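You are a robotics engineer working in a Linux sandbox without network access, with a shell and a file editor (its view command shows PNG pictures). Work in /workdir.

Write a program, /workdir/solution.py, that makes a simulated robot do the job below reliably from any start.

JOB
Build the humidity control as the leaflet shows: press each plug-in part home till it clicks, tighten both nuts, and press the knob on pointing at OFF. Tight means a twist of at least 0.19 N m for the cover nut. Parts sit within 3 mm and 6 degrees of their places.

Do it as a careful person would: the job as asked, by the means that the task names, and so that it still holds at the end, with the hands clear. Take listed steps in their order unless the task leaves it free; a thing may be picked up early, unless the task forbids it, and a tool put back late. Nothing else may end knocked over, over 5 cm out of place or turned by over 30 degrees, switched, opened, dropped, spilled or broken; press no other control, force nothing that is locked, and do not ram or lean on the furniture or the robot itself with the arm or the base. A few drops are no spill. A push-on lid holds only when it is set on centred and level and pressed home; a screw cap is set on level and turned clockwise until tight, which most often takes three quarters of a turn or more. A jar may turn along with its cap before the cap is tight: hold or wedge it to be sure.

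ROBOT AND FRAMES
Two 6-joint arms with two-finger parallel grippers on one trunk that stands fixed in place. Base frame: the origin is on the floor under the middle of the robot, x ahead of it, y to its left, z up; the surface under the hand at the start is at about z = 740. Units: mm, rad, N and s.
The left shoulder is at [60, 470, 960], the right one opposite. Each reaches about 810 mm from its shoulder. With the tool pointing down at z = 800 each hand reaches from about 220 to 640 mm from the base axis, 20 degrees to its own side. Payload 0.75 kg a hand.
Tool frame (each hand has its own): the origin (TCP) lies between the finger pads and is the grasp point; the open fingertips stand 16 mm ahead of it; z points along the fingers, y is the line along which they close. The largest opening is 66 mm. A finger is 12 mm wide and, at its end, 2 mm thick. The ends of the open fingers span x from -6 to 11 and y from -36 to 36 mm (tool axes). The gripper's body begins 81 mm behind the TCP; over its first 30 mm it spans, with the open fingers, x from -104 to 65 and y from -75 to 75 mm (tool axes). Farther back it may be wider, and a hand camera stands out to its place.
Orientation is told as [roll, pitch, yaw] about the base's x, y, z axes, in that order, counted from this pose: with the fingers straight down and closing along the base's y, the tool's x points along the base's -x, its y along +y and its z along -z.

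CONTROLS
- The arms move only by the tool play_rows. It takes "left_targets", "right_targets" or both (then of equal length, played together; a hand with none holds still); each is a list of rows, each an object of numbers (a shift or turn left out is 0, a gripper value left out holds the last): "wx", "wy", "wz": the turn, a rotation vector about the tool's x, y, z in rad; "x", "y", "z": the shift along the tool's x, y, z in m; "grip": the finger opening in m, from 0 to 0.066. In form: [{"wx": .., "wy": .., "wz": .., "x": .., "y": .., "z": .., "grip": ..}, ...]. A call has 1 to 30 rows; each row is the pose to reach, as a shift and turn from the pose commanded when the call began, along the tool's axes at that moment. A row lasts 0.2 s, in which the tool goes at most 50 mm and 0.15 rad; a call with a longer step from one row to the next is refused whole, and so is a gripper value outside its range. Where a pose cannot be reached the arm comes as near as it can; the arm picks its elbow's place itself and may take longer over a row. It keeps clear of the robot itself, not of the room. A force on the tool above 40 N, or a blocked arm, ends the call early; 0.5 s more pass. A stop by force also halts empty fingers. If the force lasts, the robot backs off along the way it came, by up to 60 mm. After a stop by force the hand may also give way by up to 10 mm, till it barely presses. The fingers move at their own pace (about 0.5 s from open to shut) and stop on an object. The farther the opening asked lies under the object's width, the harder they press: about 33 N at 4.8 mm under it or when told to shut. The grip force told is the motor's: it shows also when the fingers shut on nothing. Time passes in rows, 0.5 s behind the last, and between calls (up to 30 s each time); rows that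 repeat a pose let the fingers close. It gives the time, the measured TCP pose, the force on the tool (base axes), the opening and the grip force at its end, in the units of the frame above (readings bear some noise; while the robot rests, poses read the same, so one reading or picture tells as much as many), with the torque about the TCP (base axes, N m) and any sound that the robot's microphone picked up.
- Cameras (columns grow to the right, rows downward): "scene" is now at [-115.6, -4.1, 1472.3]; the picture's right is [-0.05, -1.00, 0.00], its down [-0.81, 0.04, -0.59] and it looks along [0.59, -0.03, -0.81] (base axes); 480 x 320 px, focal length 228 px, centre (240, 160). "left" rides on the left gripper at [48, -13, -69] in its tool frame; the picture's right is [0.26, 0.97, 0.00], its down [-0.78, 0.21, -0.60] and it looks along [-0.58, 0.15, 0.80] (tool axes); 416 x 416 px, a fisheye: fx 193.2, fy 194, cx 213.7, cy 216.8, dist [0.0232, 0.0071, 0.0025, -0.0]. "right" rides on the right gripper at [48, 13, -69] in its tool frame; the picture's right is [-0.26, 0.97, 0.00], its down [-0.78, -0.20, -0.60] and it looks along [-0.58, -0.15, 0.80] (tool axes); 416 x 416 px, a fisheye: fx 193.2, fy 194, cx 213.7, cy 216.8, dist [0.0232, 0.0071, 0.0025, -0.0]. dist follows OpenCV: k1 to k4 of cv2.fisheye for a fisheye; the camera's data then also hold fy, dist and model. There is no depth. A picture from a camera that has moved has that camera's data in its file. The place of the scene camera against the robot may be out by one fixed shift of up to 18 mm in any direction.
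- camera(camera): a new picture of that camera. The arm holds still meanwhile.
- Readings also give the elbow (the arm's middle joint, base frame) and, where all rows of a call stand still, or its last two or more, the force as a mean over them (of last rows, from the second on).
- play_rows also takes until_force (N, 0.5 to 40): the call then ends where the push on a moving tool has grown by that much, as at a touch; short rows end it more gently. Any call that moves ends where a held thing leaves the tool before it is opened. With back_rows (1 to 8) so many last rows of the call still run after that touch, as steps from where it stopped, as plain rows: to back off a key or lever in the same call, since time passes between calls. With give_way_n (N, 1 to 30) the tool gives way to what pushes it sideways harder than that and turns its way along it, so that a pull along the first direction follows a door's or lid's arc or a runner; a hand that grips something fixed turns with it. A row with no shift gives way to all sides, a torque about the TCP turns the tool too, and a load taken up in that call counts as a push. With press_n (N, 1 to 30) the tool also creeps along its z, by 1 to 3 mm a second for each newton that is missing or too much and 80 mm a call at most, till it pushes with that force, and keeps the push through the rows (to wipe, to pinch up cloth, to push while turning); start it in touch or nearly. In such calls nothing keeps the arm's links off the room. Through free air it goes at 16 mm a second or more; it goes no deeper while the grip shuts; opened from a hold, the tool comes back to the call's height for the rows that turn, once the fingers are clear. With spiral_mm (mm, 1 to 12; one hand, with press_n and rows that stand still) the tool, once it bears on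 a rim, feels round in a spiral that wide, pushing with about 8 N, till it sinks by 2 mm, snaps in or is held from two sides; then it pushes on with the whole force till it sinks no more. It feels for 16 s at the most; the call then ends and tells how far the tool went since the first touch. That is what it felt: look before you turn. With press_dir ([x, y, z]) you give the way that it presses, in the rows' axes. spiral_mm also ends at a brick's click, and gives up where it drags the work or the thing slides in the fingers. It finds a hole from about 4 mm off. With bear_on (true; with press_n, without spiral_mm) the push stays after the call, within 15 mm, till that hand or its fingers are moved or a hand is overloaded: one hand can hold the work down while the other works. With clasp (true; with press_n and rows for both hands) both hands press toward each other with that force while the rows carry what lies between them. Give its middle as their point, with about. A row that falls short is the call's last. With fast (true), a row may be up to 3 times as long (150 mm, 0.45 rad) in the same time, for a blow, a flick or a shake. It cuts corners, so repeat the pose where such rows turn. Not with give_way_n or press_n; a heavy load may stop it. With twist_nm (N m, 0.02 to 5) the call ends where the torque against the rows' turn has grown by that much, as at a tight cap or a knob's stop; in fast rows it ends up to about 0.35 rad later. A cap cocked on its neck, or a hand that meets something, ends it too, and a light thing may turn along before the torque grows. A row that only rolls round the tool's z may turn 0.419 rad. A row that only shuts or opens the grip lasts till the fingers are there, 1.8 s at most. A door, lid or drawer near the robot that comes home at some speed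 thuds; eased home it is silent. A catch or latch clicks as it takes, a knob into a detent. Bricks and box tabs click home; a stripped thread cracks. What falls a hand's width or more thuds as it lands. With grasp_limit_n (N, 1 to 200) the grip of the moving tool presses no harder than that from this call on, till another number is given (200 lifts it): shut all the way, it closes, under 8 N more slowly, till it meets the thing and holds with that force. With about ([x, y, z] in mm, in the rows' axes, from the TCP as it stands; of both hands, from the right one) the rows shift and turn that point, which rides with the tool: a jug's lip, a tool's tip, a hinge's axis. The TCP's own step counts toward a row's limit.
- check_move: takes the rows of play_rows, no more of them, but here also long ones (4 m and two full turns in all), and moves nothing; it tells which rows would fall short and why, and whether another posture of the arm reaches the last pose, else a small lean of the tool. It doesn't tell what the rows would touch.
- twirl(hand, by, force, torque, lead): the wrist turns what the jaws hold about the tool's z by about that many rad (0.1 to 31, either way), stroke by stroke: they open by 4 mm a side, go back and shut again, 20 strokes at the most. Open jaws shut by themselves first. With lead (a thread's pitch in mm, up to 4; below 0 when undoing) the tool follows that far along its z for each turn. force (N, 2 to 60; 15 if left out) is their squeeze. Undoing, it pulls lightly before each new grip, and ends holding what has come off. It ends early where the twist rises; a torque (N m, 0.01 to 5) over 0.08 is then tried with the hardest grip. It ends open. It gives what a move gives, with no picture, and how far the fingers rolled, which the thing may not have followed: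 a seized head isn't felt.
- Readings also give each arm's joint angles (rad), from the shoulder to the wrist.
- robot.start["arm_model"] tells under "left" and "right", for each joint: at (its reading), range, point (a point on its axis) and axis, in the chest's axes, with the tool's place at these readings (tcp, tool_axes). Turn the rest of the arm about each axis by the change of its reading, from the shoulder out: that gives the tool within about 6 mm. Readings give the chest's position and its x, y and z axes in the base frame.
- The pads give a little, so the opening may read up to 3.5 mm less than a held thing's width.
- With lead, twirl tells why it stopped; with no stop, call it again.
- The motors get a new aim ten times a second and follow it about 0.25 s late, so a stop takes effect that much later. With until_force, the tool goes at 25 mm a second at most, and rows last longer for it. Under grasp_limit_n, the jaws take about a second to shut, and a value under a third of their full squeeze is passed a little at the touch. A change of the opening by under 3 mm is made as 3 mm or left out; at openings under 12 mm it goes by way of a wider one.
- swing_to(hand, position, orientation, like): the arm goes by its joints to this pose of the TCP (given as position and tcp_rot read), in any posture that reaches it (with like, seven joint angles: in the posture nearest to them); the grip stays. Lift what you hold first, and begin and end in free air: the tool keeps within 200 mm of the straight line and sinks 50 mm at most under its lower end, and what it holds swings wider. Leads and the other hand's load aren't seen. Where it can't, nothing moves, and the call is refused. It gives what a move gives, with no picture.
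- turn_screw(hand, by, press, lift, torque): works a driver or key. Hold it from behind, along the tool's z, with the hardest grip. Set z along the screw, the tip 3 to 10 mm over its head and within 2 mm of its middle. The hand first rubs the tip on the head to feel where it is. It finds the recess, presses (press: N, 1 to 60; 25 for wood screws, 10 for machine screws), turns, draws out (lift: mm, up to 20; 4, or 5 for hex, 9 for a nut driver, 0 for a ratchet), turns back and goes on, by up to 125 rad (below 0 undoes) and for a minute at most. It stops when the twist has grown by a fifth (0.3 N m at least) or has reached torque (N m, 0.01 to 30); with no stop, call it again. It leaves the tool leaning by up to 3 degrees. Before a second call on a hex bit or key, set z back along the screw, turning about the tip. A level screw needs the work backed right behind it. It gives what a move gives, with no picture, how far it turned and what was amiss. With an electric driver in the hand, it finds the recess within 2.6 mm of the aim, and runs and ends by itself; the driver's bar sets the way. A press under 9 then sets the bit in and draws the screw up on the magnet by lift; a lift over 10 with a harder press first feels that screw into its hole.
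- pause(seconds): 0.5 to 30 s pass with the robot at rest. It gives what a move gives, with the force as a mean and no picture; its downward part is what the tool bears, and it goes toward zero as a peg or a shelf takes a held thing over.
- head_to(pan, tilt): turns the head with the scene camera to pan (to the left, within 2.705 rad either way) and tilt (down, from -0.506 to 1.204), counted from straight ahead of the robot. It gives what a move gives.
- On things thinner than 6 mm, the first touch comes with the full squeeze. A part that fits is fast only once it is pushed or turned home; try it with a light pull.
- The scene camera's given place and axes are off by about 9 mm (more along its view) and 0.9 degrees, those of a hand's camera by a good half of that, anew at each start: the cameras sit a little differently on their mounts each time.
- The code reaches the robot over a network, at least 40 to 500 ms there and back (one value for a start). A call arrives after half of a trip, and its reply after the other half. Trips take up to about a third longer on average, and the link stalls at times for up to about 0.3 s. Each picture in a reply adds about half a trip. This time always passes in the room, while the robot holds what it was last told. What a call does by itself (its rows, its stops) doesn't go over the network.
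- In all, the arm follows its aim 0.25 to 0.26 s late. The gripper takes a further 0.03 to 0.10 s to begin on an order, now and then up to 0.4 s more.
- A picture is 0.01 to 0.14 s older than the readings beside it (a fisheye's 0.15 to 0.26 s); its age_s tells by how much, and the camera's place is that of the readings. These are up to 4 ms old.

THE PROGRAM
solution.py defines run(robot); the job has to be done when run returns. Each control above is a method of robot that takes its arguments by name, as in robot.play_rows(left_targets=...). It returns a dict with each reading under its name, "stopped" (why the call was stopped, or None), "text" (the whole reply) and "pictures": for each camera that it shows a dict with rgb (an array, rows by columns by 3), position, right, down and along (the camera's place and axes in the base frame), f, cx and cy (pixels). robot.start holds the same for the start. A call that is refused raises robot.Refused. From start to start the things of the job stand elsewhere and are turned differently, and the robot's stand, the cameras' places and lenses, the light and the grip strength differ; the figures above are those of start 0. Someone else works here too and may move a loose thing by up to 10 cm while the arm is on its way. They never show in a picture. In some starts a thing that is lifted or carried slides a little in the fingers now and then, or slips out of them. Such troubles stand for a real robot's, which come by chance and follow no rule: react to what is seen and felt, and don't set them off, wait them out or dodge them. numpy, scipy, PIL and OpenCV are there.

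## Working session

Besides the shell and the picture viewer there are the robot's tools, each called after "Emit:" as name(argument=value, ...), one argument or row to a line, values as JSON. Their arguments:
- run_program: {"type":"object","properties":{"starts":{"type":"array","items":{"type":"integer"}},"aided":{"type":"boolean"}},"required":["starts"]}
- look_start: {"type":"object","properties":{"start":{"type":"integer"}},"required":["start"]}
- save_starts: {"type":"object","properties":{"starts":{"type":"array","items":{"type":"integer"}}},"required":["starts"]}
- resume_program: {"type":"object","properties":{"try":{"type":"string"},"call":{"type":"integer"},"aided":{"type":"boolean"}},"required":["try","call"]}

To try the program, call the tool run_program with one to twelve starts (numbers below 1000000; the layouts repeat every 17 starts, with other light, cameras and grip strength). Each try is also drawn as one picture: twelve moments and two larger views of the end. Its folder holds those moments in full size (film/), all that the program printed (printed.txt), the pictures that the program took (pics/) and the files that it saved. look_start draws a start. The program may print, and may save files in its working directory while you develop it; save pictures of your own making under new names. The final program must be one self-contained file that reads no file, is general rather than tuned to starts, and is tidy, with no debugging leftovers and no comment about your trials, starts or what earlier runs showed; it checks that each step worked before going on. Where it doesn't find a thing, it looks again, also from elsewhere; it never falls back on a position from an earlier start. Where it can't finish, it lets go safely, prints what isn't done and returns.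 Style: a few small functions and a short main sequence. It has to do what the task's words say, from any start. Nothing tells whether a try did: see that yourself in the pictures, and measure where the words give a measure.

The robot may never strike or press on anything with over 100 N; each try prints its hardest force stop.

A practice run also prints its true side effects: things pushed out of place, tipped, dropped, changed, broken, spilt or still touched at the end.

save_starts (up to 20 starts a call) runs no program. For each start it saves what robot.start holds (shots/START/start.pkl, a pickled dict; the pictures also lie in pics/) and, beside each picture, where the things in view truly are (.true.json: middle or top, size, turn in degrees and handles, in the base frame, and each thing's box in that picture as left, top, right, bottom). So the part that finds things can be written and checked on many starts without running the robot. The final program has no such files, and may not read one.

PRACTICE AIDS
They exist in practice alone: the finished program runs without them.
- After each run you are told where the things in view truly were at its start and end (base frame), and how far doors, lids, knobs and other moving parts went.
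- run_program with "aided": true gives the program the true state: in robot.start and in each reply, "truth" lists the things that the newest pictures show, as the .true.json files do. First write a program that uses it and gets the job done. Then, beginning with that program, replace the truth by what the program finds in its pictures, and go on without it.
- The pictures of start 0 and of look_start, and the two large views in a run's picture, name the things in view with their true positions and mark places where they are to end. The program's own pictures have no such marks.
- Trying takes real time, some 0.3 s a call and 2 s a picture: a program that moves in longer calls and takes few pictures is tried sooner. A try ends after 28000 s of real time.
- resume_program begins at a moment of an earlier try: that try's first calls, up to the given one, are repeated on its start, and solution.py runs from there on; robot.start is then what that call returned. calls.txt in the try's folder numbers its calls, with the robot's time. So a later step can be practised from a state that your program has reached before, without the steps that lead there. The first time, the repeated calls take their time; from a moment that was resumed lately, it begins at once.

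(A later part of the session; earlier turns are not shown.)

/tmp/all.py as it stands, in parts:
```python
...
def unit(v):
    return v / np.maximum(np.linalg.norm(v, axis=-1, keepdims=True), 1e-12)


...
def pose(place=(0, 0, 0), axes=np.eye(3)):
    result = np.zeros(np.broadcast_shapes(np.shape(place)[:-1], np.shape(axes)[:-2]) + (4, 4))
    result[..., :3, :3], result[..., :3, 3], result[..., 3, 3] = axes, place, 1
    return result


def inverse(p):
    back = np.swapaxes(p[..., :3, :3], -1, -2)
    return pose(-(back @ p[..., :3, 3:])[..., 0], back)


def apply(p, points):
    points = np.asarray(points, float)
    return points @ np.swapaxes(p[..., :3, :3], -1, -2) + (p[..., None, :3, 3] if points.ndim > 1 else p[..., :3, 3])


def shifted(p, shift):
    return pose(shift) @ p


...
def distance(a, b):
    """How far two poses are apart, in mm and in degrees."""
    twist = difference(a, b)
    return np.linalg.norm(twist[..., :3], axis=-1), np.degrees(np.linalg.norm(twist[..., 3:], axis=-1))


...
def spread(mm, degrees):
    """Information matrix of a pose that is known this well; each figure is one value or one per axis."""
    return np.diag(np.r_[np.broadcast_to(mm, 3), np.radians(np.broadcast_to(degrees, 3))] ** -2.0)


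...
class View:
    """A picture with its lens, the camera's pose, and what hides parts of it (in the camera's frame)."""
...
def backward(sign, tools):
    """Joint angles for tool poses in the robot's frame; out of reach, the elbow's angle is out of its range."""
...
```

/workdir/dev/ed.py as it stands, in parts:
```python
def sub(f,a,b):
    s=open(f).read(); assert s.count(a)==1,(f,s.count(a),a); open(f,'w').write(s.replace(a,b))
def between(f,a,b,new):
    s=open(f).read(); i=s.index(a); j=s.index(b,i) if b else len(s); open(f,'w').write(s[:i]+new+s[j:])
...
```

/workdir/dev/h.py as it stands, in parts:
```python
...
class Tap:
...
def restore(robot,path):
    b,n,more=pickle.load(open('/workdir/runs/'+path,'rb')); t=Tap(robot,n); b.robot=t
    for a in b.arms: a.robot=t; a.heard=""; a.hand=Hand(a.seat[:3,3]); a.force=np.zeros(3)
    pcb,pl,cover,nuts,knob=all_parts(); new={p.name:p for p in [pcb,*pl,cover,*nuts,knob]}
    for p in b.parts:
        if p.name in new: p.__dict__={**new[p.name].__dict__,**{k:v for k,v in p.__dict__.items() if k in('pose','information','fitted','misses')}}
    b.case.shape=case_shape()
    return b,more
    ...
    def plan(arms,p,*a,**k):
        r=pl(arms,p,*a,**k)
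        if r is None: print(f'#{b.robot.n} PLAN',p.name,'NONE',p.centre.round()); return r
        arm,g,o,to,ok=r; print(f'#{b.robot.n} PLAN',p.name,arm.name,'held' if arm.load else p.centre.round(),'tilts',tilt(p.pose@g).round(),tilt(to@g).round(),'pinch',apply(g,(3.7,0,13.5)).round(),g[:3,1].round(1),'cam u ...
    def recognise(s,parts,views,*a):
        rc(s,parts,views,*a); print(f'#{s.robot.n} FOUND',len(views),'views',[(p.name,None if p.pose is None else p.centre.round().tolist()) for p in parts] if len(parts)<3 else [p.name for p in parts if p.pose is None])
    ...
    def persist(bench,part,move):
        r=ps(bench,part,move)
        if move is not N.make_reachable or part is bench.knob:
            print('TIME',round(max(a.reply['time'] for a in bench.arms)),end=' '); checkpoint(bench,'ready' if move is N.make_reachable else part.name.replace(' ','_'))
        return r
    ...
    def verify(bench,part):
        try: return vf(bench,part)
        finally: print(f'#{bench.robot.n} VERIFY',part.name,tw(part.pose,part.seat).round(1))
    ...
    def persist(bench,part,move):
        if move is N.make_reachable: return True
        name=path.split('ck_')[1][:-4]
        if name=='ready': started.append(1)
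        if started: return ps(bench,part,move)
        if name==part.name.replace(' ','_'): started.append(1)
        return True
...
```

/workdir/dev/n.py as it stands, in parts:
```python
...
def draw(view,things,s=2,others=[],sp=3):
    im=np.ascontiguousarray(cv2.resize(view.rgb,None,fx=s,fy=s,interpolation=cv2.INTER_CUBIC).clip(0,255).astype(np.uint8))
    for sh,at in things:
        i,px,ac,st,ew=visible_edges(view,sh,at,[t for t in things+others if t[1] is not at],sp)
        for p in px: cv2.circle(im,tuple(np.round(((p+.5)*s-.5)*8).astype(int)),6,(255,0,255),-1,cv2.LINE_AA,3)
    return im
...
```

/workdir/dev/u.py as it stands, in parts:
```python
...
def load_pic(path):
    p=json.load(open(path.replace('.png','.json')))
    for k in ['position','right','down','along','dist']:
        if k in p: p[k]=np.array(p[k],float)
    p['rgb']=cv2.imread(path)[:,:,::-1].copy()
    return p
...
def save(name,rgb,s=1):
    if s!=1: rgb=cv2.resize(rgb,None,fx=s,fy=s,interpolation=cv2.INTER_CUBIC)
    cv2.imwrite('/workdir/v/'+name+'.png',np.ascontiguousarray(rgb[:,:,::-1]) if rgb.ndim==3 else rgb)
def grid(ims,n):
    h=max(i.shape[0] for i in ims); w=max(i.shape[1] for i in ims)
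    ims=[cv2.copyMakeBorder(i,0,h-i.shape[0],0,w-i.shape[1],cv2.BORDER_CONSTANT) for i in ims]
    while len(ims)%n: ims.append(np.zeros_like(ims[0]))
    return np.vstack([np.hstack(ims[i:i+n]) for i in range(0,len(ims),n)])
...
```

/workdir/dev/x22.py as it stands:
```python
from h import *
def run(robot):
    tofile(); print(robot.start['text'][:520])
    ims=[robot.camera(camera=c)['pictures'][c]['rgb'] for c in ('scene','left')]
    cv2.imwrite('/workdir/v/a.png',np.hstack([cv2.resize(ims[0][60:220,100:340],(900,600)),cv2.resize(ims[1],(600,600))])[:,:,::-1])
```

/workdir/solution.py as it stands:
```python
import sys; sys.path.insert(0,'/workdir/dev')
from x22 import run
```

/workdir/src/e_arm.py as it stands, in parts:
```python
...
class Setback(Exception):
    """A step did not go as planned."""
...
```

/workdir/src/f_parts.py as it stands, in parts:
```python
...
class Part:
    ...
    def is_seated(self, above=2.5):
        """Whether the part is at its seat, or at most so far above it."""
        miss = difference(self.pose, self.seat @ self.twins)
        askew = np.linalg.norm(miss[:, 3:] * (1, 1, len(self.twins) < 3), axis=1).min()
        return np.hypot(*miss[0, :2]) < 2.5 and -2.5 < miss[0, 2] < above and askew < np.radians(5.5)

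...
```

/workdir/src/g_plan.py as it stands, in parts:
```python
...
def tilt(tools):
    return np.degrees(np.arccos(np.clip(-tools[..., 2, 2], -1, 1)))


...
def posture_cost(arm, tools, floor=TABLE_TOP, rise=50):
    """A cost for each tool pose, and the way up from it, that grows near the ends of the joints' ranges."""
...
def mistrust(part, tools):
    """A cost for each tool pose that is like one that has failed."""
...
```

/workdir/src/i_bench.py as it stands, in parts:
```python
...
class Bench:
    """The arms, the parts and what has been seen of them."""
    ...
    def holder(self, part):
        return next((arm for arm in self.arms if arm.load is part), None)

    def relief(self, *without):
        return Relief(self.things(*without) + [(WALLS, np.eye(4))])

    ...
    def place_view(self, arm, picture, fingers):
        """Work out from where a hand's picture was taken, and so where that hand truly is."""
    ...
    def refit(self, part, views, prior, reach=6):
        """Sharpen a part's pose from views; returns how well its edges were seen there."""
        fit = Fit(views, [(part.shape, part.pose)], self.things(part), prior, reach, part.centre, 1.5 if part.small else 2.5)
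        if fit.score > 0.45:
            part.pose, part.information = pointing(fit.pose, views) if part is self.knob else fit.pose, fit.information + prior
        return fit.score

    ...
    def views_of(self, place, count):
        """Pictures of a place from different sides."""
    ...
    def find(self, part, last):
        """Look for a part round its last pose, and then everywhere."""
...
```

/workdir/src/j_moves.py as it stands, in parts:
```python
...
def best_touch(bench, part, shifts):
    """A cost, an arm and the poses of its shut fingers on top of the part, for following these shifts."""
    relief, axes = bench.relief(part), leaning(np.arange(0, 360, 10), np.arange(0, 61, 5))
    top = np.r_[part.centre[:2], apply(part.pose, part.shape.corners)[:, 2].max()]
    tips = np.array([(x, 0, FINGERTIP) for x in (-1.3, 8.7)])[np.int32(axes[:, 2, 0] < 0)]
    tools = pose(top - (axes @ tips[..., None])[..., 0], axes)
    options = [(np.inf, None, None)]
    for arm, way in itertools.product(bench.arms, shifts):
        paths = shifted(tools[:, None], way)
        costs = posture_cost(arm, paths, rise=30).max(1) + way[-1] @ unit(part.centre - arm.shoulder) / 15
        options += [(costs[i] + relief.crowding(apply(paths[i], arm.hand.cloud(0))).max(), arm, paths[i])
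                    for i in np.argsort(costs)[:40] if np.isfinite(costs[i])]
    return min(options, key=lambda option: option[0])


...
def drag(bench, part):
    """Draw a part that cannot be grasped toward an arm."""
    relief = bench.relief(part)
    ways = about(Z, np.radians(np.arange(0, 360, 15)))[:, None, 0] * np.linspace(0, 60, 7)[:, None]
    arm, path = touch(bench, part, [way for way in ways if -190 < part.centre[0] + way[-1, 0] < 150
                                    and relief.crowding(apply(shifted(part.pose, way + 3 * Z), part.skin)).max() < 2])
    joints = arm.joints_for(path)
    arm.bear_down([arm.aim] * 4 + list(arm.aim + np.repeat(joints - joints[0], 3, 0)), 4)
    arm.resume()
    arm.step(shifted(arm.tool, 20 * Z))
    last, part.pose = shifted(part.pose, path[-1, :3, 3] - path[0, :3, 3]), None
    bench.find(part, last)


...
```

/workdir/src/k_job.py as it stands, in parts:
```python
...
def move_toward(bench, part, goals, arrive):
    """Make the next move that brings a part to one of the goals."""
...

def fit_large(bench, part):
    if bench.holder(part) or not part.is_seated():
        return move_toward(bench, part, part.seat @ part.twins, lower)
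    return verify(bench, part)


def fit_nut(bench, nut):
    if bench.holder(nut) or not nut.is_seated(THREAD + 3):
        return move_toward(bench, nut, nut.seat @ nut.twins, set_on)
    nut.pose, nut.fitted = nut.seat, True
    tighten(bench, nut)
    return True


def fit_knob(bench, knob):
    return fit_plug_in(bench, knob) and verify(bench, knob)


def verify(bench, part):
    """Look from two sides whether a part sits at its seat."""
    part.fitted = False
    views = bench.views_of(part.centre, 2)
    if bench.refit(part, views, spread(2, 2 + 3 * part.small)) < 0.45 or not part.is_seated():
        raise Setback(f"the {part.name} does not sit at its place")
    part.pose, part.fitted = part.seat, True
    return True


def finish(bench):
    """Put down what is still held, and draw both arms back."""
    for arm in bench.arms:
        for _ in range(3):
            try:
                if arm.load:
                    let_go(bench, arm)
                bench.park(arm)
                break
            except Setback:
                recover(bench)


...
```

```bash
cd /workdir/dev; cat h.py x19.py ed.py ev.sh lg.sh; cat t41.py t60.py
```

```text
"experiment harness"
import sys; sys.path.insert(0,'/workdir/dev')
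from n import *
import n as N, os
def tofile(): sys.stdout=open('log.txt','w',buffering=1)
class Tap:
    def __init__(s,robot,n0=0): s._r=robot; s.n=n0; s.start=robot.start; s.Refused=robot.Refused; s.log=[]; s.verbose=False
    def __getattr__(s,name):
        if name.startswith('_'): raise AttributeError(name)
        f=getattr(s._r,name)
        def g(*a,**k):
            try: r=f(*a,**k)
            except s.Refused as e: print('REFUSED',name,e); raise
            s.n+=1
            extra={a:b for a,b in r.items() if not a.startswith(('left_','right_','chest','head','stop','left joints','right joints')) and a not in('text','time','pictures','truth','taken')}
            if extra or r['stopped']: print(f'   #{s.n}',(r['stopped'] or '').replace('; the commanded pose is now the measured one','').replace('stopped in ',''),str(extra).replace('tool went since the first touch','went'),r.get('left_mean force') if 'left_targets' in k else r.get('right_mean force'))
            if 'truth' in r: s.truth=r['truth']
            return r
        return g
    def __getstate__(s): return {}
def checkpoint(b,name,**more):
    pickle.dump((b,b.robot.n,more),open(f'ck_{name}.pkl','wb')); print('CK',name,'call',b.robot.n)
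def restore(robot,path):
    b,n,more=pickle.load(open('/workdir/runs/'+path,'rb')); t=Tap(robot,n); b.robot=t
    for a in b.arms: a.robot=t; a.heard=""; a.hand=Hand(a.seat[:3,3]); a.force=np.zeros(3)
    pcb,pl,cover,nuts,knob=all_parts(); new={p.name:p for p in [pcb,*pl,cover,*nuts,knob]}
    for p in b.parts:
        if p.name in new: p.__dict__={**new[p.name].__dict__,**{k:v for k,v in p.__dict__.items() if k in('pose','information','fitted','misses')}}
    b.case.shape=case_shape()
    return b,more
def show(b,arm,tag='',goal=None):
    r=arm.reply; s=f"{tag} #{b.robot.n} t{r['time']:.0f} tcp{arm.tool[:3,3].round(1)} e{((arm.joints-arm.aim)*1e3).round().astype(int)} F{np.array(r[arm.name+'_contact_force']).round()} M{np.array(r[arm.name+'_wrist_torque']).round(2)} op{arm.opening}"
    if goal is not None: s+=f" err{(difference(arm.tool,goal)*[1,1,1,57.3,57.3,57.3]).round(1)}"
    print(s)
def tw(a,b): return (difference(a,b)*[1,1,1,57.3,57.3,57.3]).round(2)
def snap(b,view,name,things=None):
    im=draw(view,things if things is not None else [(p.shape,p.pose) for p in b.parts if p.pose is not None],2,sp=4)
    cv2.imwrite(f'my_{name}.png',im[:,:,::-1])
def truth_poses(b,st,views):
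    "rough poses from the saved truth, sharpened by fits"
    T=truth(st); names={'red fuse':'red fuse','purple fuse':'purple fuse','sensor':'humidity sensor','knob':'control knob','cover':'control cover'}
    for p in [b.cover]+b.plug_ins+b.nuts+[b.knob]:
        n=names.get(p.name) or ('plug-in relay' if 'relay' in p.name else 'cover nut' if 'nut' in p.name else p.name.replace('plug','terminal plug'))
        if not T.get(n): continue
        t=T[n].pop(0); c=np.array(t['centre'])-kit_of(st); best=[]
        vs=[v for v in views if v.shows(v.project(c[None]),20)[0] and v.cast([],v.project(c[None]))[3][0]<0]
        vs=sorted(vs,key=lambda v:np.linalg.norm(v.camera[:3,3]-c))[:4]
        for r in [X*np.radians(t['tilt']),Y*np.radians(t['tilt'])][:1+(t['tilt']>0)]:
            for a in range(0,360,90 if p.name!='knob' else 20):
                R=turn(Z*np.radians(t['yaw']+a))@turn(r); f=Fit(vs,[(p.shape,pose(c-R@p.middle,R))],b.things(p),spread(1,4),4,c); best.append((f.score,a,f.pose))
        s,a,p.pose=max(best,key=lambda b:b[0]); print(p.name,round(s,2),len(vs),(p.centre-c).round(1),end='; ')
    print()

def trace(b):
    old=N.Arm.step
    def step(self,tool,*a,**k):
        q0=self.joints; way=self.way_to(tool); old(self,tool,*a,**k)
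        print('    step way',(way*1e3).round().astype(int),'miss',((self.joints-q0-way)*1e3).round(1),'err',tw(self.tool,tool).round(1),'lead',((self.aim-self.joints)*1e3).round().astype(int))
    N.Arm.step=step

def zoom(b,view,name,part,half=35):
    th=[(part.shape,part.pose)]+[(p.shape,p.pose) for p in (b.pcb,) if p is not part]
    cv2.imwrite(f'my_{name}.png',overlay(view,th,part.centre,half if part.small else 130,400)[:,:,::-1])
def watch(b):
    "prints and snaps round the main actions"
    B=N.Bench; A=N.Arm
    ch,cf,pr,st,gr=B.check_hold,B.confirm,A.seek,A.settle,A.grip
    def check_hold(s,arm):
        h0=arm.hold; p=arm.load; s.seen=None
        try: ch(s,arm)
        finally:
            v=s.seen; s.seen=None
            if v is not None: print(f' #{s.robot.n} hold',np.array(v.hold_score),v.placed,tw(arm.hold,h0).round(1),'drift',tw(arm.tool,arm.model.tool(arm.joints)).round(1)[:3]); zoom(s,v,f'{s.robot.n:04}h',p)
    def confirm(s,part,view,*a,**k):
        p0=part.pose
        try: return cf(s,part,view,*a,**k)
        finally:
            if part.pose is not None: print(f' #{s.robot.n} confirm',part.name,getattr(view,'score',0),view.placed,tw(part.pose,p0).round(1)); zoom(s,view,f'{s.robot.n:04}c',part)
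    def press(s,*a,**k):
        t0=s.tool; r=pr(s,*a,**k); print(f' #{s.robot.n} seek',a,k,'went',tw(s.tool,t0).round(1),'load at',(s.tool@s.hold)[:3,3].round(1) if s.load else ''); return r
    def settle(s,tool,*a,**k):
        n=s.robot.n; r=st(s,tool,*a,**k); print(f' #{s.robot.n} settled in',s.robot.n-n,tw(s.tool,tool).round(1)); return r
    def grip(s,*a,**k):
        t0=s.tool; r=gr(s,*a,**k); print(f' #{s.robot.n} grip',np.round(a,1),s.opening,'moved',tw(s.tool,t0).round(1)[:3]); return r
    pu=A.push
    def push(s,f,*a):
        t0=s.tool
        try: pu(s,f,*a)
        finally: print(f' #{s.robot.n} push',round(f),s.force.round(),'went',tw(s.tool,t0).round(1),'at',(s.tool@s.hold)[:3,3].round(1),'j4',(s.aim-s.joints)[3:5].round(3))
    A.push=push
    pl,rc=N.plan,B.recognise
    def plan(arms,p,*a,**k):
        r=pl(arms,p,*a,**k)
        if r is None: print(f'#{b.robot.n} PLAN',p.name,'NONE',p.centre.round()); return r
        arm,g,o,to,ok=r; print(f'#{b.robot.n} PLAN',p.name,arm.name,'held' if arm.load else p.centre.round(),'tilts',tilt(p.pose@g).round(),tilt(to@g).round(),'pinch',apply(g,(3.7,0,13.5)).round(),g[:3,1].round(1),'cam up',(to@g)[2,0].round(1),'o',round(o),'sl',slack(arm.model.joints(to@g)).round(2),ok or to[:3,3].round()); return r
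    def recognise(s,parts,views,*a):
        rc(s,parts,views,*a); print(f'#{s.robot.n} FOUND',len(views),'views',[(p.name,None if p.pose is None else p.centre.round().tolist()) for p in parts] if len(parts)<3 else [p.name for p in parts if p.pose is None])
    N.plan,B.recognise=plan,recognise
    B.check_hold,B.confirm,A.seek,A.settle,A.grip=check_hold,confirm,press,settle,grip

def survey_of(st):
    d=glob.glob(f'/workdir/runs/0[01][78]_start{st}/survey.pkl')[0]; V=[]
    for p in pickle.load(open(d,'rb')): v=View(p); v.riders=p['riders']; v.placed=True; V.append(v)
    b,_=restore(type('R',(),dict(start=None,Refused=Exception))(),d[len('/workdir/runs/'):].replace('survey.pkl','ck_survey.pkl'))
    for p in b.parts[2:]: p.pose=None
    b.pcb.pose,b.case.pose=pose(STAND_PLACE),pose(CASE_PLACE)
    return b,V

def instrument(b):
    watch(b); ps,st,vf=N.persist,N.stroke,N.verify
    def persist(bench,part,move):
        r=ps(bench,part,move)
        if move is not N.make_reachable or part is bench.knob:
            print('TIME',round(max(a.reply['time'] for a in bench.arms)),end=' '); checkpoint(bench,'ready' if move is N.make_reachable else part.name.replace(' ','_'))
        return r
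    def stroke(arm,path,**k):
        e=tw(arm.tool,arm.model.tool(path[0])); r=st(arm,path,**k); print(f' #{arm.robot.n} stroke from',e[:3].round(1),len(path),r); return r
    def verify(bench,part):
        try: return vf(bench,part)
        finally: print(f'#{bench.robot.n} VERIFY',part.name,tw(part.pose,part.seat).round(1))
    N.persist,N.stroke,N.verify=persist,stroke,verify
def full(robot):
    tofile(); B=N.Bench
    class Bench2:
        def __new__(c,r): N.Bench=B; b=B(r); instrument(b); return b
    N.Bench=Bench2; N.run(Tap(robot))
def carry_on(robot,path):
    tofile(); b,_=restore(robot,path); instrument(b); ps=N.persist; started=[]
    def persist(bench,part,move):
        if move is N.make_reachable: return True
        name=path.split('ck_')[1][:-4]
        if name=='ready': started.append(1)
        if started: return ps(bench,part,move)
        if name==part.name.replace(' ','_'): started.append(1)
        return True
    N.persist=persist; N.Bench=lambda r:b; N.run(robot)
from h import *
def run(robot): full(robot)
def sub(f,a,b):
    s=open(f).read(); assert s.count(a)==1,(f,s.count(a),a); open(f,'w').write(s.replace(a,b))
def between(f,a,b,new):
    s=open(f).read(); i=s.index(a); j=s.index(b,i) if b else len(s); open(f,'w').write(s[:i]+new+s[j:])
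A,B,C,D,E,F,G,H,I,J,K=[f'/workdir/src/{n}.py' for n in 'a_geometry b_models c_vision d_kinematics e_arm f_parts g_plan h_search i_bench j_moves k_job'.split()]
#!/bin/bash
grep -E "^(#[0-9]+ (PLAN|FOUND|VERIFY)|TIME|REFUSED|Trace|Not done|The hum|[a-z ]+: )" /workdir/runs/$1/log.txt | grep -v ": done" | sed -E 's/ +/ /g; s/\. / /g; s/\.\]/]/g; s/\.0 / /g' | cut -c1-${2:-150}
#!/bin/bash
awk -v a=$2 -v b=$3 '{ if (match($0,/#[0-9]+/)) n=substr($0,RSTART+1,RLENGTH-1)+0; if (n>=a && n<=b) print }' /workdir/runs/$1/log.txt | sed -E 's/ +/ /g; s/\. / /g; s/\.\]/]/g; s/\[ /[/g; s/ \]/]/g; s/ j4 .*//; s/np.float(64|32)//g; s/\((left|right) hand\)//' | cut -c1-${4:-150}
from h import *
def load(st):
    b,V=survey_of(st); P=pickle.load(open(f'poses_{st}.pkl','rb'))
    for p in b.parts:
        if p.name in P: p.pose,p.information=P[p.name]
    for a in b.arms: a.load=None
    if st==0: b.nuts[0].pose=b.nuts[0].flipped
    return b
def goals_of(b,p): return p.seat@p.twins
def job(st):
    cv2.setNumThreads(1); b=load(st); out=f'{st}: '; t=time.time()
    for p in b.parts[1:]:
        G=goals_of(b,p); s=''; worst=0
        for k in range(5):
            r=b.relief(p); m=plan(b.arms,p,r,G)
            if m is None: s+=' NONE'; worst=99; break
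            arm,g,o,to,ok=m
            c=[posture_cost(arm,(x@g)[None],rise=35)[0] for x in(p.pose,to)]+[r.crowding(apply(p.pose@g,arm.hand.cloud(o)))]
            worst=max(worst,max(c[:2])/2,max(c[2:])/2.5); s+=f' {arm.name[0]}{tilt(p.pose@g):.0f}>{tilt(to@g):.0f}({",".join("%.0f"%x for x in c)})'; p.pose=to
            if ok: break
        p.pose=G[0]
        if worst>1.01 or k>1: out+=p.name+s+'; '
        elif k: out+=p.name[:3]+'+ '
    return out+f'{time.time()-t:.0f}s'
if __name__=='__main__':
    from multiprocessing import Pool
    for o in Pool(2).imap(job,[int(a) for a in sys.argv[1:]] or range(17)): print(o)
from h import *
R=type('R',(),dict(start=None,Refused=Exception))()
b,_=restore(R,'034_start32/ck_ready.pkl'); p=b.pcb
arm,g,o,to,ok=plan(b.arms,p,b.relief(p),p.seat@p.twins)
print(arm.name,tilt(to@g),arm.shoulder,arm.model.offsets)
for h in (0,30,60,70,74,80,90): print(h,arm.model.joints(shifted(to,h*Z)@g))
for s in np.linspace(0,1,6):
    L=shifted(to,(p.pose[:3,3]-to[:3,3])*(1-s)*(1,1,0)+74*Z); print(L[:3,3],arm.model.joints(L@g))
print([(q.name,q.centre.round()) for q in b.parts if q.centre[1]>50])
G=p.grasps; c0=posture_cost(arm,p.pose@G,rise=35); c1=posture_cost(arm,p.seat@G,rise=70); c=c0+c1
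for i in np.argsort(c)[:12]: print(tilt(G[i]).round(),apply(G[i],(3.7,0,13.5)).round(),G[i][:3,2].round(2),G[i][2,0].round(1),c0[i].round(1),c1[i].round(1),arm.model.joints(shifted(p.seat,74*Z)@G[i]))
```

```bash
cd /workdir/dev; export OMP_NUM_THREADS=1 OPENBLAS_NUM_THREADS=1; cat n.py; cp -r ../src ../bak/src_w8a; time python t60.py 2>&1 | tail -30; time python t41.py
```

```text
"final-style code plus dev helpers"
import glob,pickle,json,time
for f in sorted(glob.glob('/workdir/src/[a-y]_*.py')): exec(compile(open(f).read(),f,'exec'))
from u import load_pic,save,grid,label,bright
import u
np.set_printoptions(precision=2,suppress=True,linewidth=170)
def truth(st):
    T={}
    for c in['scene','left','right']:
        for t in json.load(open(f'/workdir/shots/{st%17}/pics/000_{c}.true.json'))['things']:
            if not any(t['centre']==o['centre'] for o in T.get(t['name'],[])): T.setdefault(t['name'],[]).append(t)
    return T
def kit_of(st): return np.array([*truth(st)['control kit board'][0]['centre'][:2],752])
def as_pic(v):
    return dict(rgb=v.rgb.astype(np.uint8),position=v.camera[:3,3],right=v.camera[:3,0],down=v.camera[:3,1],along=v.camera[:3,2],f=v.focal[0],fy=v.focal[1],cx=v.centre[0],cy=v.centre[1],dist=v.dist,model='fisheye' if v.dist is not None else None)
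def draw(view,things,s=2,others=[],sp=3):
    im=np.ascontiguousarray(cv2.resize(view.rgb,None,fx=s,fy=s,interpolation=cv2.INTER_CUBIC).clip(0,255).astype(np.uint8))
    for sh,at in things:
        i,px,ac,st,ew=visible_edges(view,sh,at,[t for t in things+others if t[1] is not at],sp)
        for p in px: cv2.circle(im,tuple(np.round(((p+.5)*s-.5)*8).astype(int)),6,(255,0,255),-1,cv2.LINE_AA,3)
    return im
def overlay(v,things,c,half,n=260):
    w=View(u.virt(as_pic(v),c,half,n)); im=np.ascontiguousarray(w.rgb.clip(0,255).astype(np.uint8))
    for s,at in things:
        i,px,ac,st,ew=visible_edges(v,s,at,[],1.2)
        for p in w.project(apply(at,s.points[i])): cv2.circle(im,tuple(np.round(np.clip(p,-99,999)*8).astype(int)),5,(255,0,255),-1,cv2.LINE_AA,3)
    return im
STARTS=list(range(17))+[17,20,34,1000]
left 59.99999999999999 [-449.36  583.12  205.36] [-0.   -0.01  0.    0.03  0.04  0.01]
0 [ 0.82  1.19  0.7   0.7   0.26 -0.84]
30 [ 0.82  1.13  0.71  0.61  0.29 -0.75]
60 [ 0.82  1.08  0.7   0.53  0.34 -0.66]
70 [ 0.82  1.07  0.69  0.5   0.36 -0.63]
74 [ 0.82  1.06  0.69  0.49  0.36 -0.62]
80 [ 0.82  1.06  0.68  0.48  0.38 -0.6 ]
90 [ 0.82  1.05  0.67  0.45  0.4  -0.58]
[ 70.09 255.    86.  ] [ 0.39  0.59  1.6   1.51  0.52 -1.92]
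[ 65.08 204.    86.  ] [ 0.49  0.64  1.51  1.49  0.43 -1.84]
[ 60.06 153.    86.  ] [ 0.59  0.7   1.39  1.4   0.36 -1.69]
[ 55.04 102.    86.  ] [ 0.67  0.79  1.23  1.21  0.3  -1.44]
[50.02 51.   86.  ] [ 0.75  0.9   1.02  0.88  0.29 -1.06]
[45.  0. 86.] [ 0.82  1.06  0.69  0.49  0.36 -0.62]
[('circuit board', array([ 70., 255.,  43.])), ('red fuse', array([137.,  53.,   4.])), ('purple fuse', array([ 28., 135.,   4.])), ('sensor', array([-47., 120.,   7.])), ('first relay', array([-23., 397.,   5.])), ('second relay', array([-24., 286.,  11.]))]
60.0 [ 0.  0. 52.] [ 0.43 -0.75 -0.5 ] 0.9 1.6 4.5 [0.82 1.05 0.74 0.54 0.33 2.47]
55.0 [ 0.  0. 52.] [ 0.58 -0.58 -0.57] 0.8 1.8 4.3 [ 0.9   1.07  0.64 -0.23  0.44 -2.92]
60.0 [ 0.  0. 52.] [ 0.43 -0.75 -0.5 ] -0.9 1.6 4.7 [ 0.82  1.06  0.69  0.49  0.36 -0.62]
55.0 [ 0.  0. 52.] [ 0.41 -0.71 -0.57] 0.8 1.2 6.8 [0.82 1.1  0.59 0.33 0.5  2.68]
55.0 [ 0.  0. 52.] [ 0.58 -0.58 -0.57] -0.8 2.2 6.5 [ 0.9   1.1   0.56 -0.21  0.49  0.21]
75.0 [ 0.  0. 52.] [ 0.48 -0.84 -0.26] -1.0 3.6 6.8 [ 0.81  1.03  0.94  2.01  0.22 -2.13]
80.0 [ 0.  0. 52.] [ 0.7  -0.7  -0.17] -1.0 4.9 8.7 [ 0.91  1.03  1.   -2.79  0.26  2.78]
45.0 [ 0.  0. 52.] [ 0.18  0.68 -0.71] 0.7 inf inf [ 1.02  1.29  0.19 -0.7   2.11 -1.06]
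50.0 [ 0.  0. 52.] [ 0.2   0.74 -0.64] 0.8 inf inf [ 1.03  1.31  0.19 -0.78  2.14 -1.09]
55.0 [ 0.  0. 52.] [ 0.21  0.79 -0.57] 0.8 inf inf [ 1.04  1.33  0.19 -0.87  2.18 -1.12]
60.0 [ 0.  0. 52.] [ 0.22  0.84 -0.5 ] 0.9 inf inf [ 1.05  1.34  0.19 -0.95  2.21 -1.16]
65.0 [ 0.  0. 52.] [ 0.23  0.88 -0.42] 0.9 inf inf [ 1.06  1.36  0.19 -1.04  2.24 -1.2 ]
0: first relay l40>51(1,2,0); second relay l45>45(1,3,0); orange plug r40>50(0,3,2); cover r39>35(3,0,0); lef+ 19s
1: sen+ fir+ sec+ 24s
2: red+ purple fuse l40>50(0,3,0); fir+ sec+ 24s
3: red+ sen+ first relay l55>35(2,0,0) r15>15(0,0,0) r30>60(0,6,0); sec+ gre+ orange plug r25>65(2,4,0); left nut r50>50(1,3,0); kno+ 31s
4: red fuse l45>45(1,3,0); fir+ sec+ 22s
5: red+ sen+ first relay l45>45(1,1,0) r55>55(1,4,0); sec+ gre+ kno+ 29s
6: red+ second relay l35>56(0,inf,0); orange plug r45>45(1,3,0); cov+ 26s
7: pur+ sensor l35>55(0,4,0); first relay l45>45(1,1,0) l45>45(1,2,0); second relay l40>50(0,1,0) r35>55(0,3,0); gre+ orange plug l26>74(0,3,0); cov+ lef+ 32s
8: red+ sen+ fir+ second relay r60>30(2,0,0); 30s
9: pur+ sec+ gre+ orange plug r45>45(1,3,1); 28s
10: sen+ first relay l40>50(0,4,0); sec+ green plug r40>50(0,2,0); kno+ 24s
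11: circuit board l35>35(0,2,0); red fuse l35>56(2,1,0); pur+ sen+ first relay l45>45(1,1,0) r55>55(1,5,0); sec+ gre+ orange plug r30>60(0,2,0); blu+ 34s
12: sensor l25>65(0,2,0); 20s
13: second relay l15>45(0,3,0); green plug l27>58(3,1,0); orange plug l25>65(0,2,0); cover r40>40(4,1,0); 20s
14: sensor l25>65(1,2,1); sec+ 23s
15: circuit board l60>60(2,4,0); red fuse NONE; pur+ sen+ fir+ sec+ green plug r25>65(0,2,1); 27s
16: red fuse l35>55(0,2,0); purple fuse r25>65(0,2,0); fir+ second relay r60>31(2,0,0); 20s
real	0m2.565s
user	0m2.247s
sys	0m0.225s

real	3m45.238s
user	7m14.048s
sys	0m1.246s
```

```bash
cd /workdir/dev; export OMP_NUM_THREADS=1 OPENBLAS_NUM_THREADS=1; cat > /tmp/e3.py <<'EOF'
from ed import *
between(K,'def fit_large','def fit_nut','''def fit_large(bench, part):
    if bench.holder(part) or not part.is_seated():
        return move_toward(bench, part, part.seat @ part.twins, lower)
    if not verify(bench, part):
        raise Setback(f"the {part.name} does not sit at its place")
    return True


''')
between(K,'def fit_knob','def finish','''def verify(bench, part):
    """Look from two sides whether a part sits at its seat."""
    part.fitted = False
    views = bench.views_of(part.centre, 2)
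    if bench.refit(part, views, spread(2, 2 + 3 * part.small)) > 0.45 and part.is_seated():
        part.pose, part.fitted = part.seat, True
    return part.fitted


''')
between(K,'def run(robot)',None,'''def run(robot):
    bench = Bench(robot)
    steps = [(bench.pcb, fit_large), *[(part, fit_plug_in) for part in bench.plug_ins], (bench.cover, fit_large),
             *[(nut, fit_nut) for nut in bench.nuts], (bench.knob, fit_plug_in)]
    for part, _ in steps:
        if part.small:
            persist(bench, part, make_reachable)
    while steps and persist(bench, *steps[0]):
        print(f"{steps.pop(0)[0].name}: done")
    with contextlib.suppress(Setback):
        if not steps and not verify(bench, bench.knob):
            print("The knob is on, but it may not point at OFF.")
    finish(bench)
    print("Not done: " + ", ".join(part.name for part, _ in steps) if steps else "The humidity control is built.")
''')
sub(J,'''    last, part.pose = shifted(part.pose, path[-1, :3, 3] - path[0, :3, 3]), None
    bench.find(part, last)
''','''    before, part.pose = part.pose, None
    bench.find(part, shifted(before, path[-1, :3, 3] - path[0, :3, 3]))
    if distance(part.pose, before)[0] < 8:
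        part.misses.append(path[0])
        raise Setback(f"the {part.name} did not follow the fingers")
''')
sub(J,"costs = posture_cost(arm, paths, rise=30).max(1) + way[-1] @ unit(part.centre - arm.shoulder) / 15",
"costs = posture_cost(arm, paths, rise=30).max(1) + mistrust(part, tools) + way[-1] @ unit(part.centre - arm.shoulder) / 15")
EOF
PYTHONPATH=. python /tmp/e3.py; cat t58.py; ls ../runs/035_start14/pics | grep png | tail -20; ls ../runs/035_start14 ../runs/036_start14 | head -40
```

```text
from n import *
import re
P={p.name:p for p in all_parts()[1]+all_parts()[3]+[all_parts()[4]]}
num=lambda s:np.array([float(x) for x in s.split()])
for f in sorted(glob.glob('/workdir/runs/02[0-3]*/log.txt')+glob.glob('/workdir/runs/03[2-9]*/log.txt')):
    name=None; L=open(f).read().split('\n'); last=None
    for i,l in enumerate(L):
        m=re.match(r'#\d+ PLAN (.*) (left|right) held tilts \S+ (\S+)',l)
        if m: name,arm,tl=m.groups()
        m=re.search(r'settled in \d+ \[(.*)\]',l)
        if m: last=num(m[1])
        m=re.search(r'push 4 \[(.*?)\] went \[(.*?)\] at \[(.*?)\]',l)
        if m and name in P:
            at=num(m[3])-P[name].seat[:3,3]; w=num(m[2])[:3]; s=''
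            for k in L[i+1:i+4]:
                q=re.search(r'seek .* load at \[(.*?)\]',k)
                if q: s=f'seek-> {(num(q[1])-P[name].seat[:3,3]).round(1)}'; break
            print(f[14:25],f'{name:12}',arm[0],tl,'settle',last[:3],'landed',(at-w).round(1),'push',num(m[1]),w,s)
571_right.png
574_right.png
577_right.png
585_right.png
589_right.png
593_left.png
596_left.png
599_left.png
602_left.png
605_left.png
609_left.png
612_left.png
615_left.png
619_right.png
622_right.png
625_right.png
628_right.png
631_right.png
634_right.png
637_right.png
../runs/035_start14:
calls.txt
film
film.png
log.txt
pics
printed.txt
solution.py

../runs/036_start14:
calls.txt
ck_carry58.pkl
ck_survey.pkl
film
film.png
log.txt
my_0050c.png
my_0058h.png
my_0061h.png
my_0064h.png
my_0067h.png
my_0070h.png
my_0072h.png
pics
printed.txt
solution.py
```

```bash
cd /workdir/dev; export OMP_NUM_THREADS=1 OPENBLAS_NUM_THREADS=1; ls ../runs/035_start14/pics | grep png | sed -n 18,50p | tr '\n' ' '; cat > t61.py <<'EOF'
from h import *
R=type('R',(),dict(start=None,Refused=Exception))()
b,_=restore(R,'036_start14/ck_survey.pkl'); p=b.pcb; last=shifted(p.pose,(-20,-50,30)); p.pose=None
V=[]
for n in sys.argv[1:]:
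    pic=load_pic(f'/workdir/runs/035_start14/pics/{n}'); arm=b.arms[0] if 'left' in n else b.arms[1]
    arm.joints=backward(arm.sign,View(pic).camera@inverse(arm.seat)); arm.opening=66
    v=b.place_view(arm,pic,False); V.append(v); print(n,v.placed)
t=time.time(); b.recognise([p],[v for v in V if v.placed],last); print(time.time()-t, None if p.pose is None else (p.centre,180-tilt(p.pose)))
if p.pose is not None:
    save('/workdir/v/a.png',grid([draw(v,[(p.shape,p.pose)],1) for v in V],3)) if 0 else cv2.imwrite('/workdir/v/a.png',np.hstack([draw(v,[(p.shape,p.pose)],1) for v in V])[:,:,::-1])
    t=time.time(); r=plan(b.arms,p,b.relief(p),p.seat@p.twins); print(time.time()-t, r and (r[0].name,tilt(p.pose@r[1]),apply(r[1],PINCH),r[2],r[4]))
EOF
grep -n "def load_pic" -A8 u.py; python t61.py 087_left 090_left 093_left
```

```text
066_left.png 078_left.png 087_left.png 090_left.png 094_left.png 098_left.png 101_left.png 105_left.png 108_left.png 112_left.png 115_left.png 119_left.png 123_right.png 127_right.png 130_right.png 134_right.png 137_right.png 140_right.png 144_right.png 153_right.png 157_right.png 162_left.png 165_left.png 169_left.png 172_left.png 175_left.png 179_left.png 182_left.png 185_left.png 190_right.png 193_right.png 196_right.png 199_right.png 3:def load_pic(path):
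4-    p=json.load(open(path.replace('.png','.json')))
5-    for k in ['position','right','down','along','dist']:
6-        if k in p: p[k]=np.array(p[k],float)
7-    p['rgb']=cv2.imread(path)[:,:,::-1].copy()
8-    return p
9-def ray(p,uv):
10-    uv=np.atleast_2d(np.array(uv,float))
11-    x=(uv[:,0]-p['cx'])/p['f']; y=(uv[:,1]-p['cy'])/p.get('fy',p['f'])Traceback (most recent call last):
  File "/workdir/dev/t61.py", line 6, in <module>
    pic=load_pic(f'/workdir/runs/035_start14/pics/{n}'); arm=b.arms[0] if 'left' in n else b.arms[1]
  File "/workdir/dev/u.py", line 4, in load_pic
    p=json.load(open(path.replace('.png','.json')))
                ~~~~^^^^^^^^^^^^^^^^^^^^^^^^^^^^^^
FileNotFoundError: [Errno 2] No such file or directory: '/workdir/runs/035_start14/pics/087_left'
```

```bash
cd /workdir/dev; export OMP_NUM_THREADS=1 OPENBLAS_NUM_THREADS=1; python t61.py 087_left.png 090_left.png 094_left.png
```

```text
087_left.png True
090_left.png True
094_left.png True
2.940084457397461 (array([ 56.64, 186.28,  69.23]), np.float64(22.250670215026986))
2.0315117835998535 ('left', np.float64(40.7576864863134), array([-0., -0.,  7.]), np.float64(31.0), np.True_)
```

View /workdir/v/a.png

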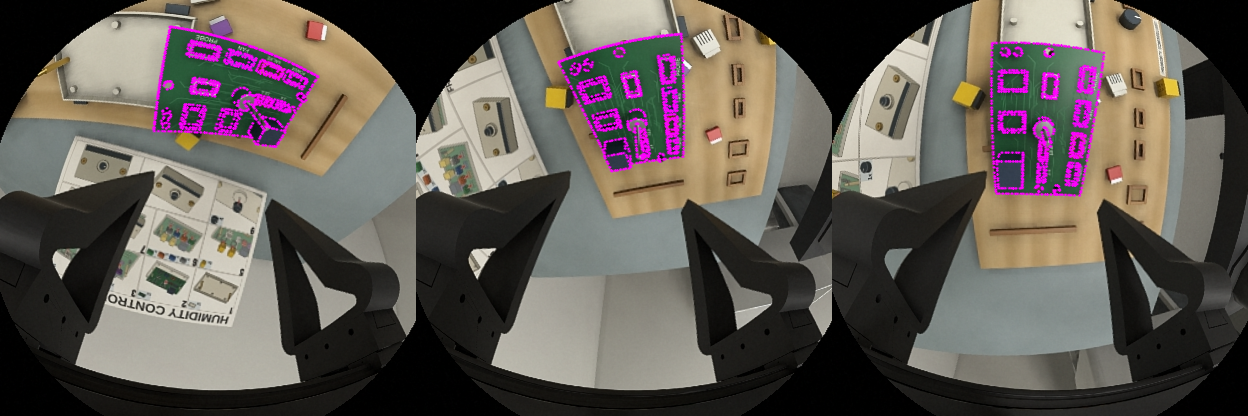

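```bash
cd /workdir; sed -i 's/from x[0-9]* import/from x19 import/' solution.py; cat solution.py
```

```text
import sys; sys.path.insert(0,'/workdir/dev')
from x19 import run
```

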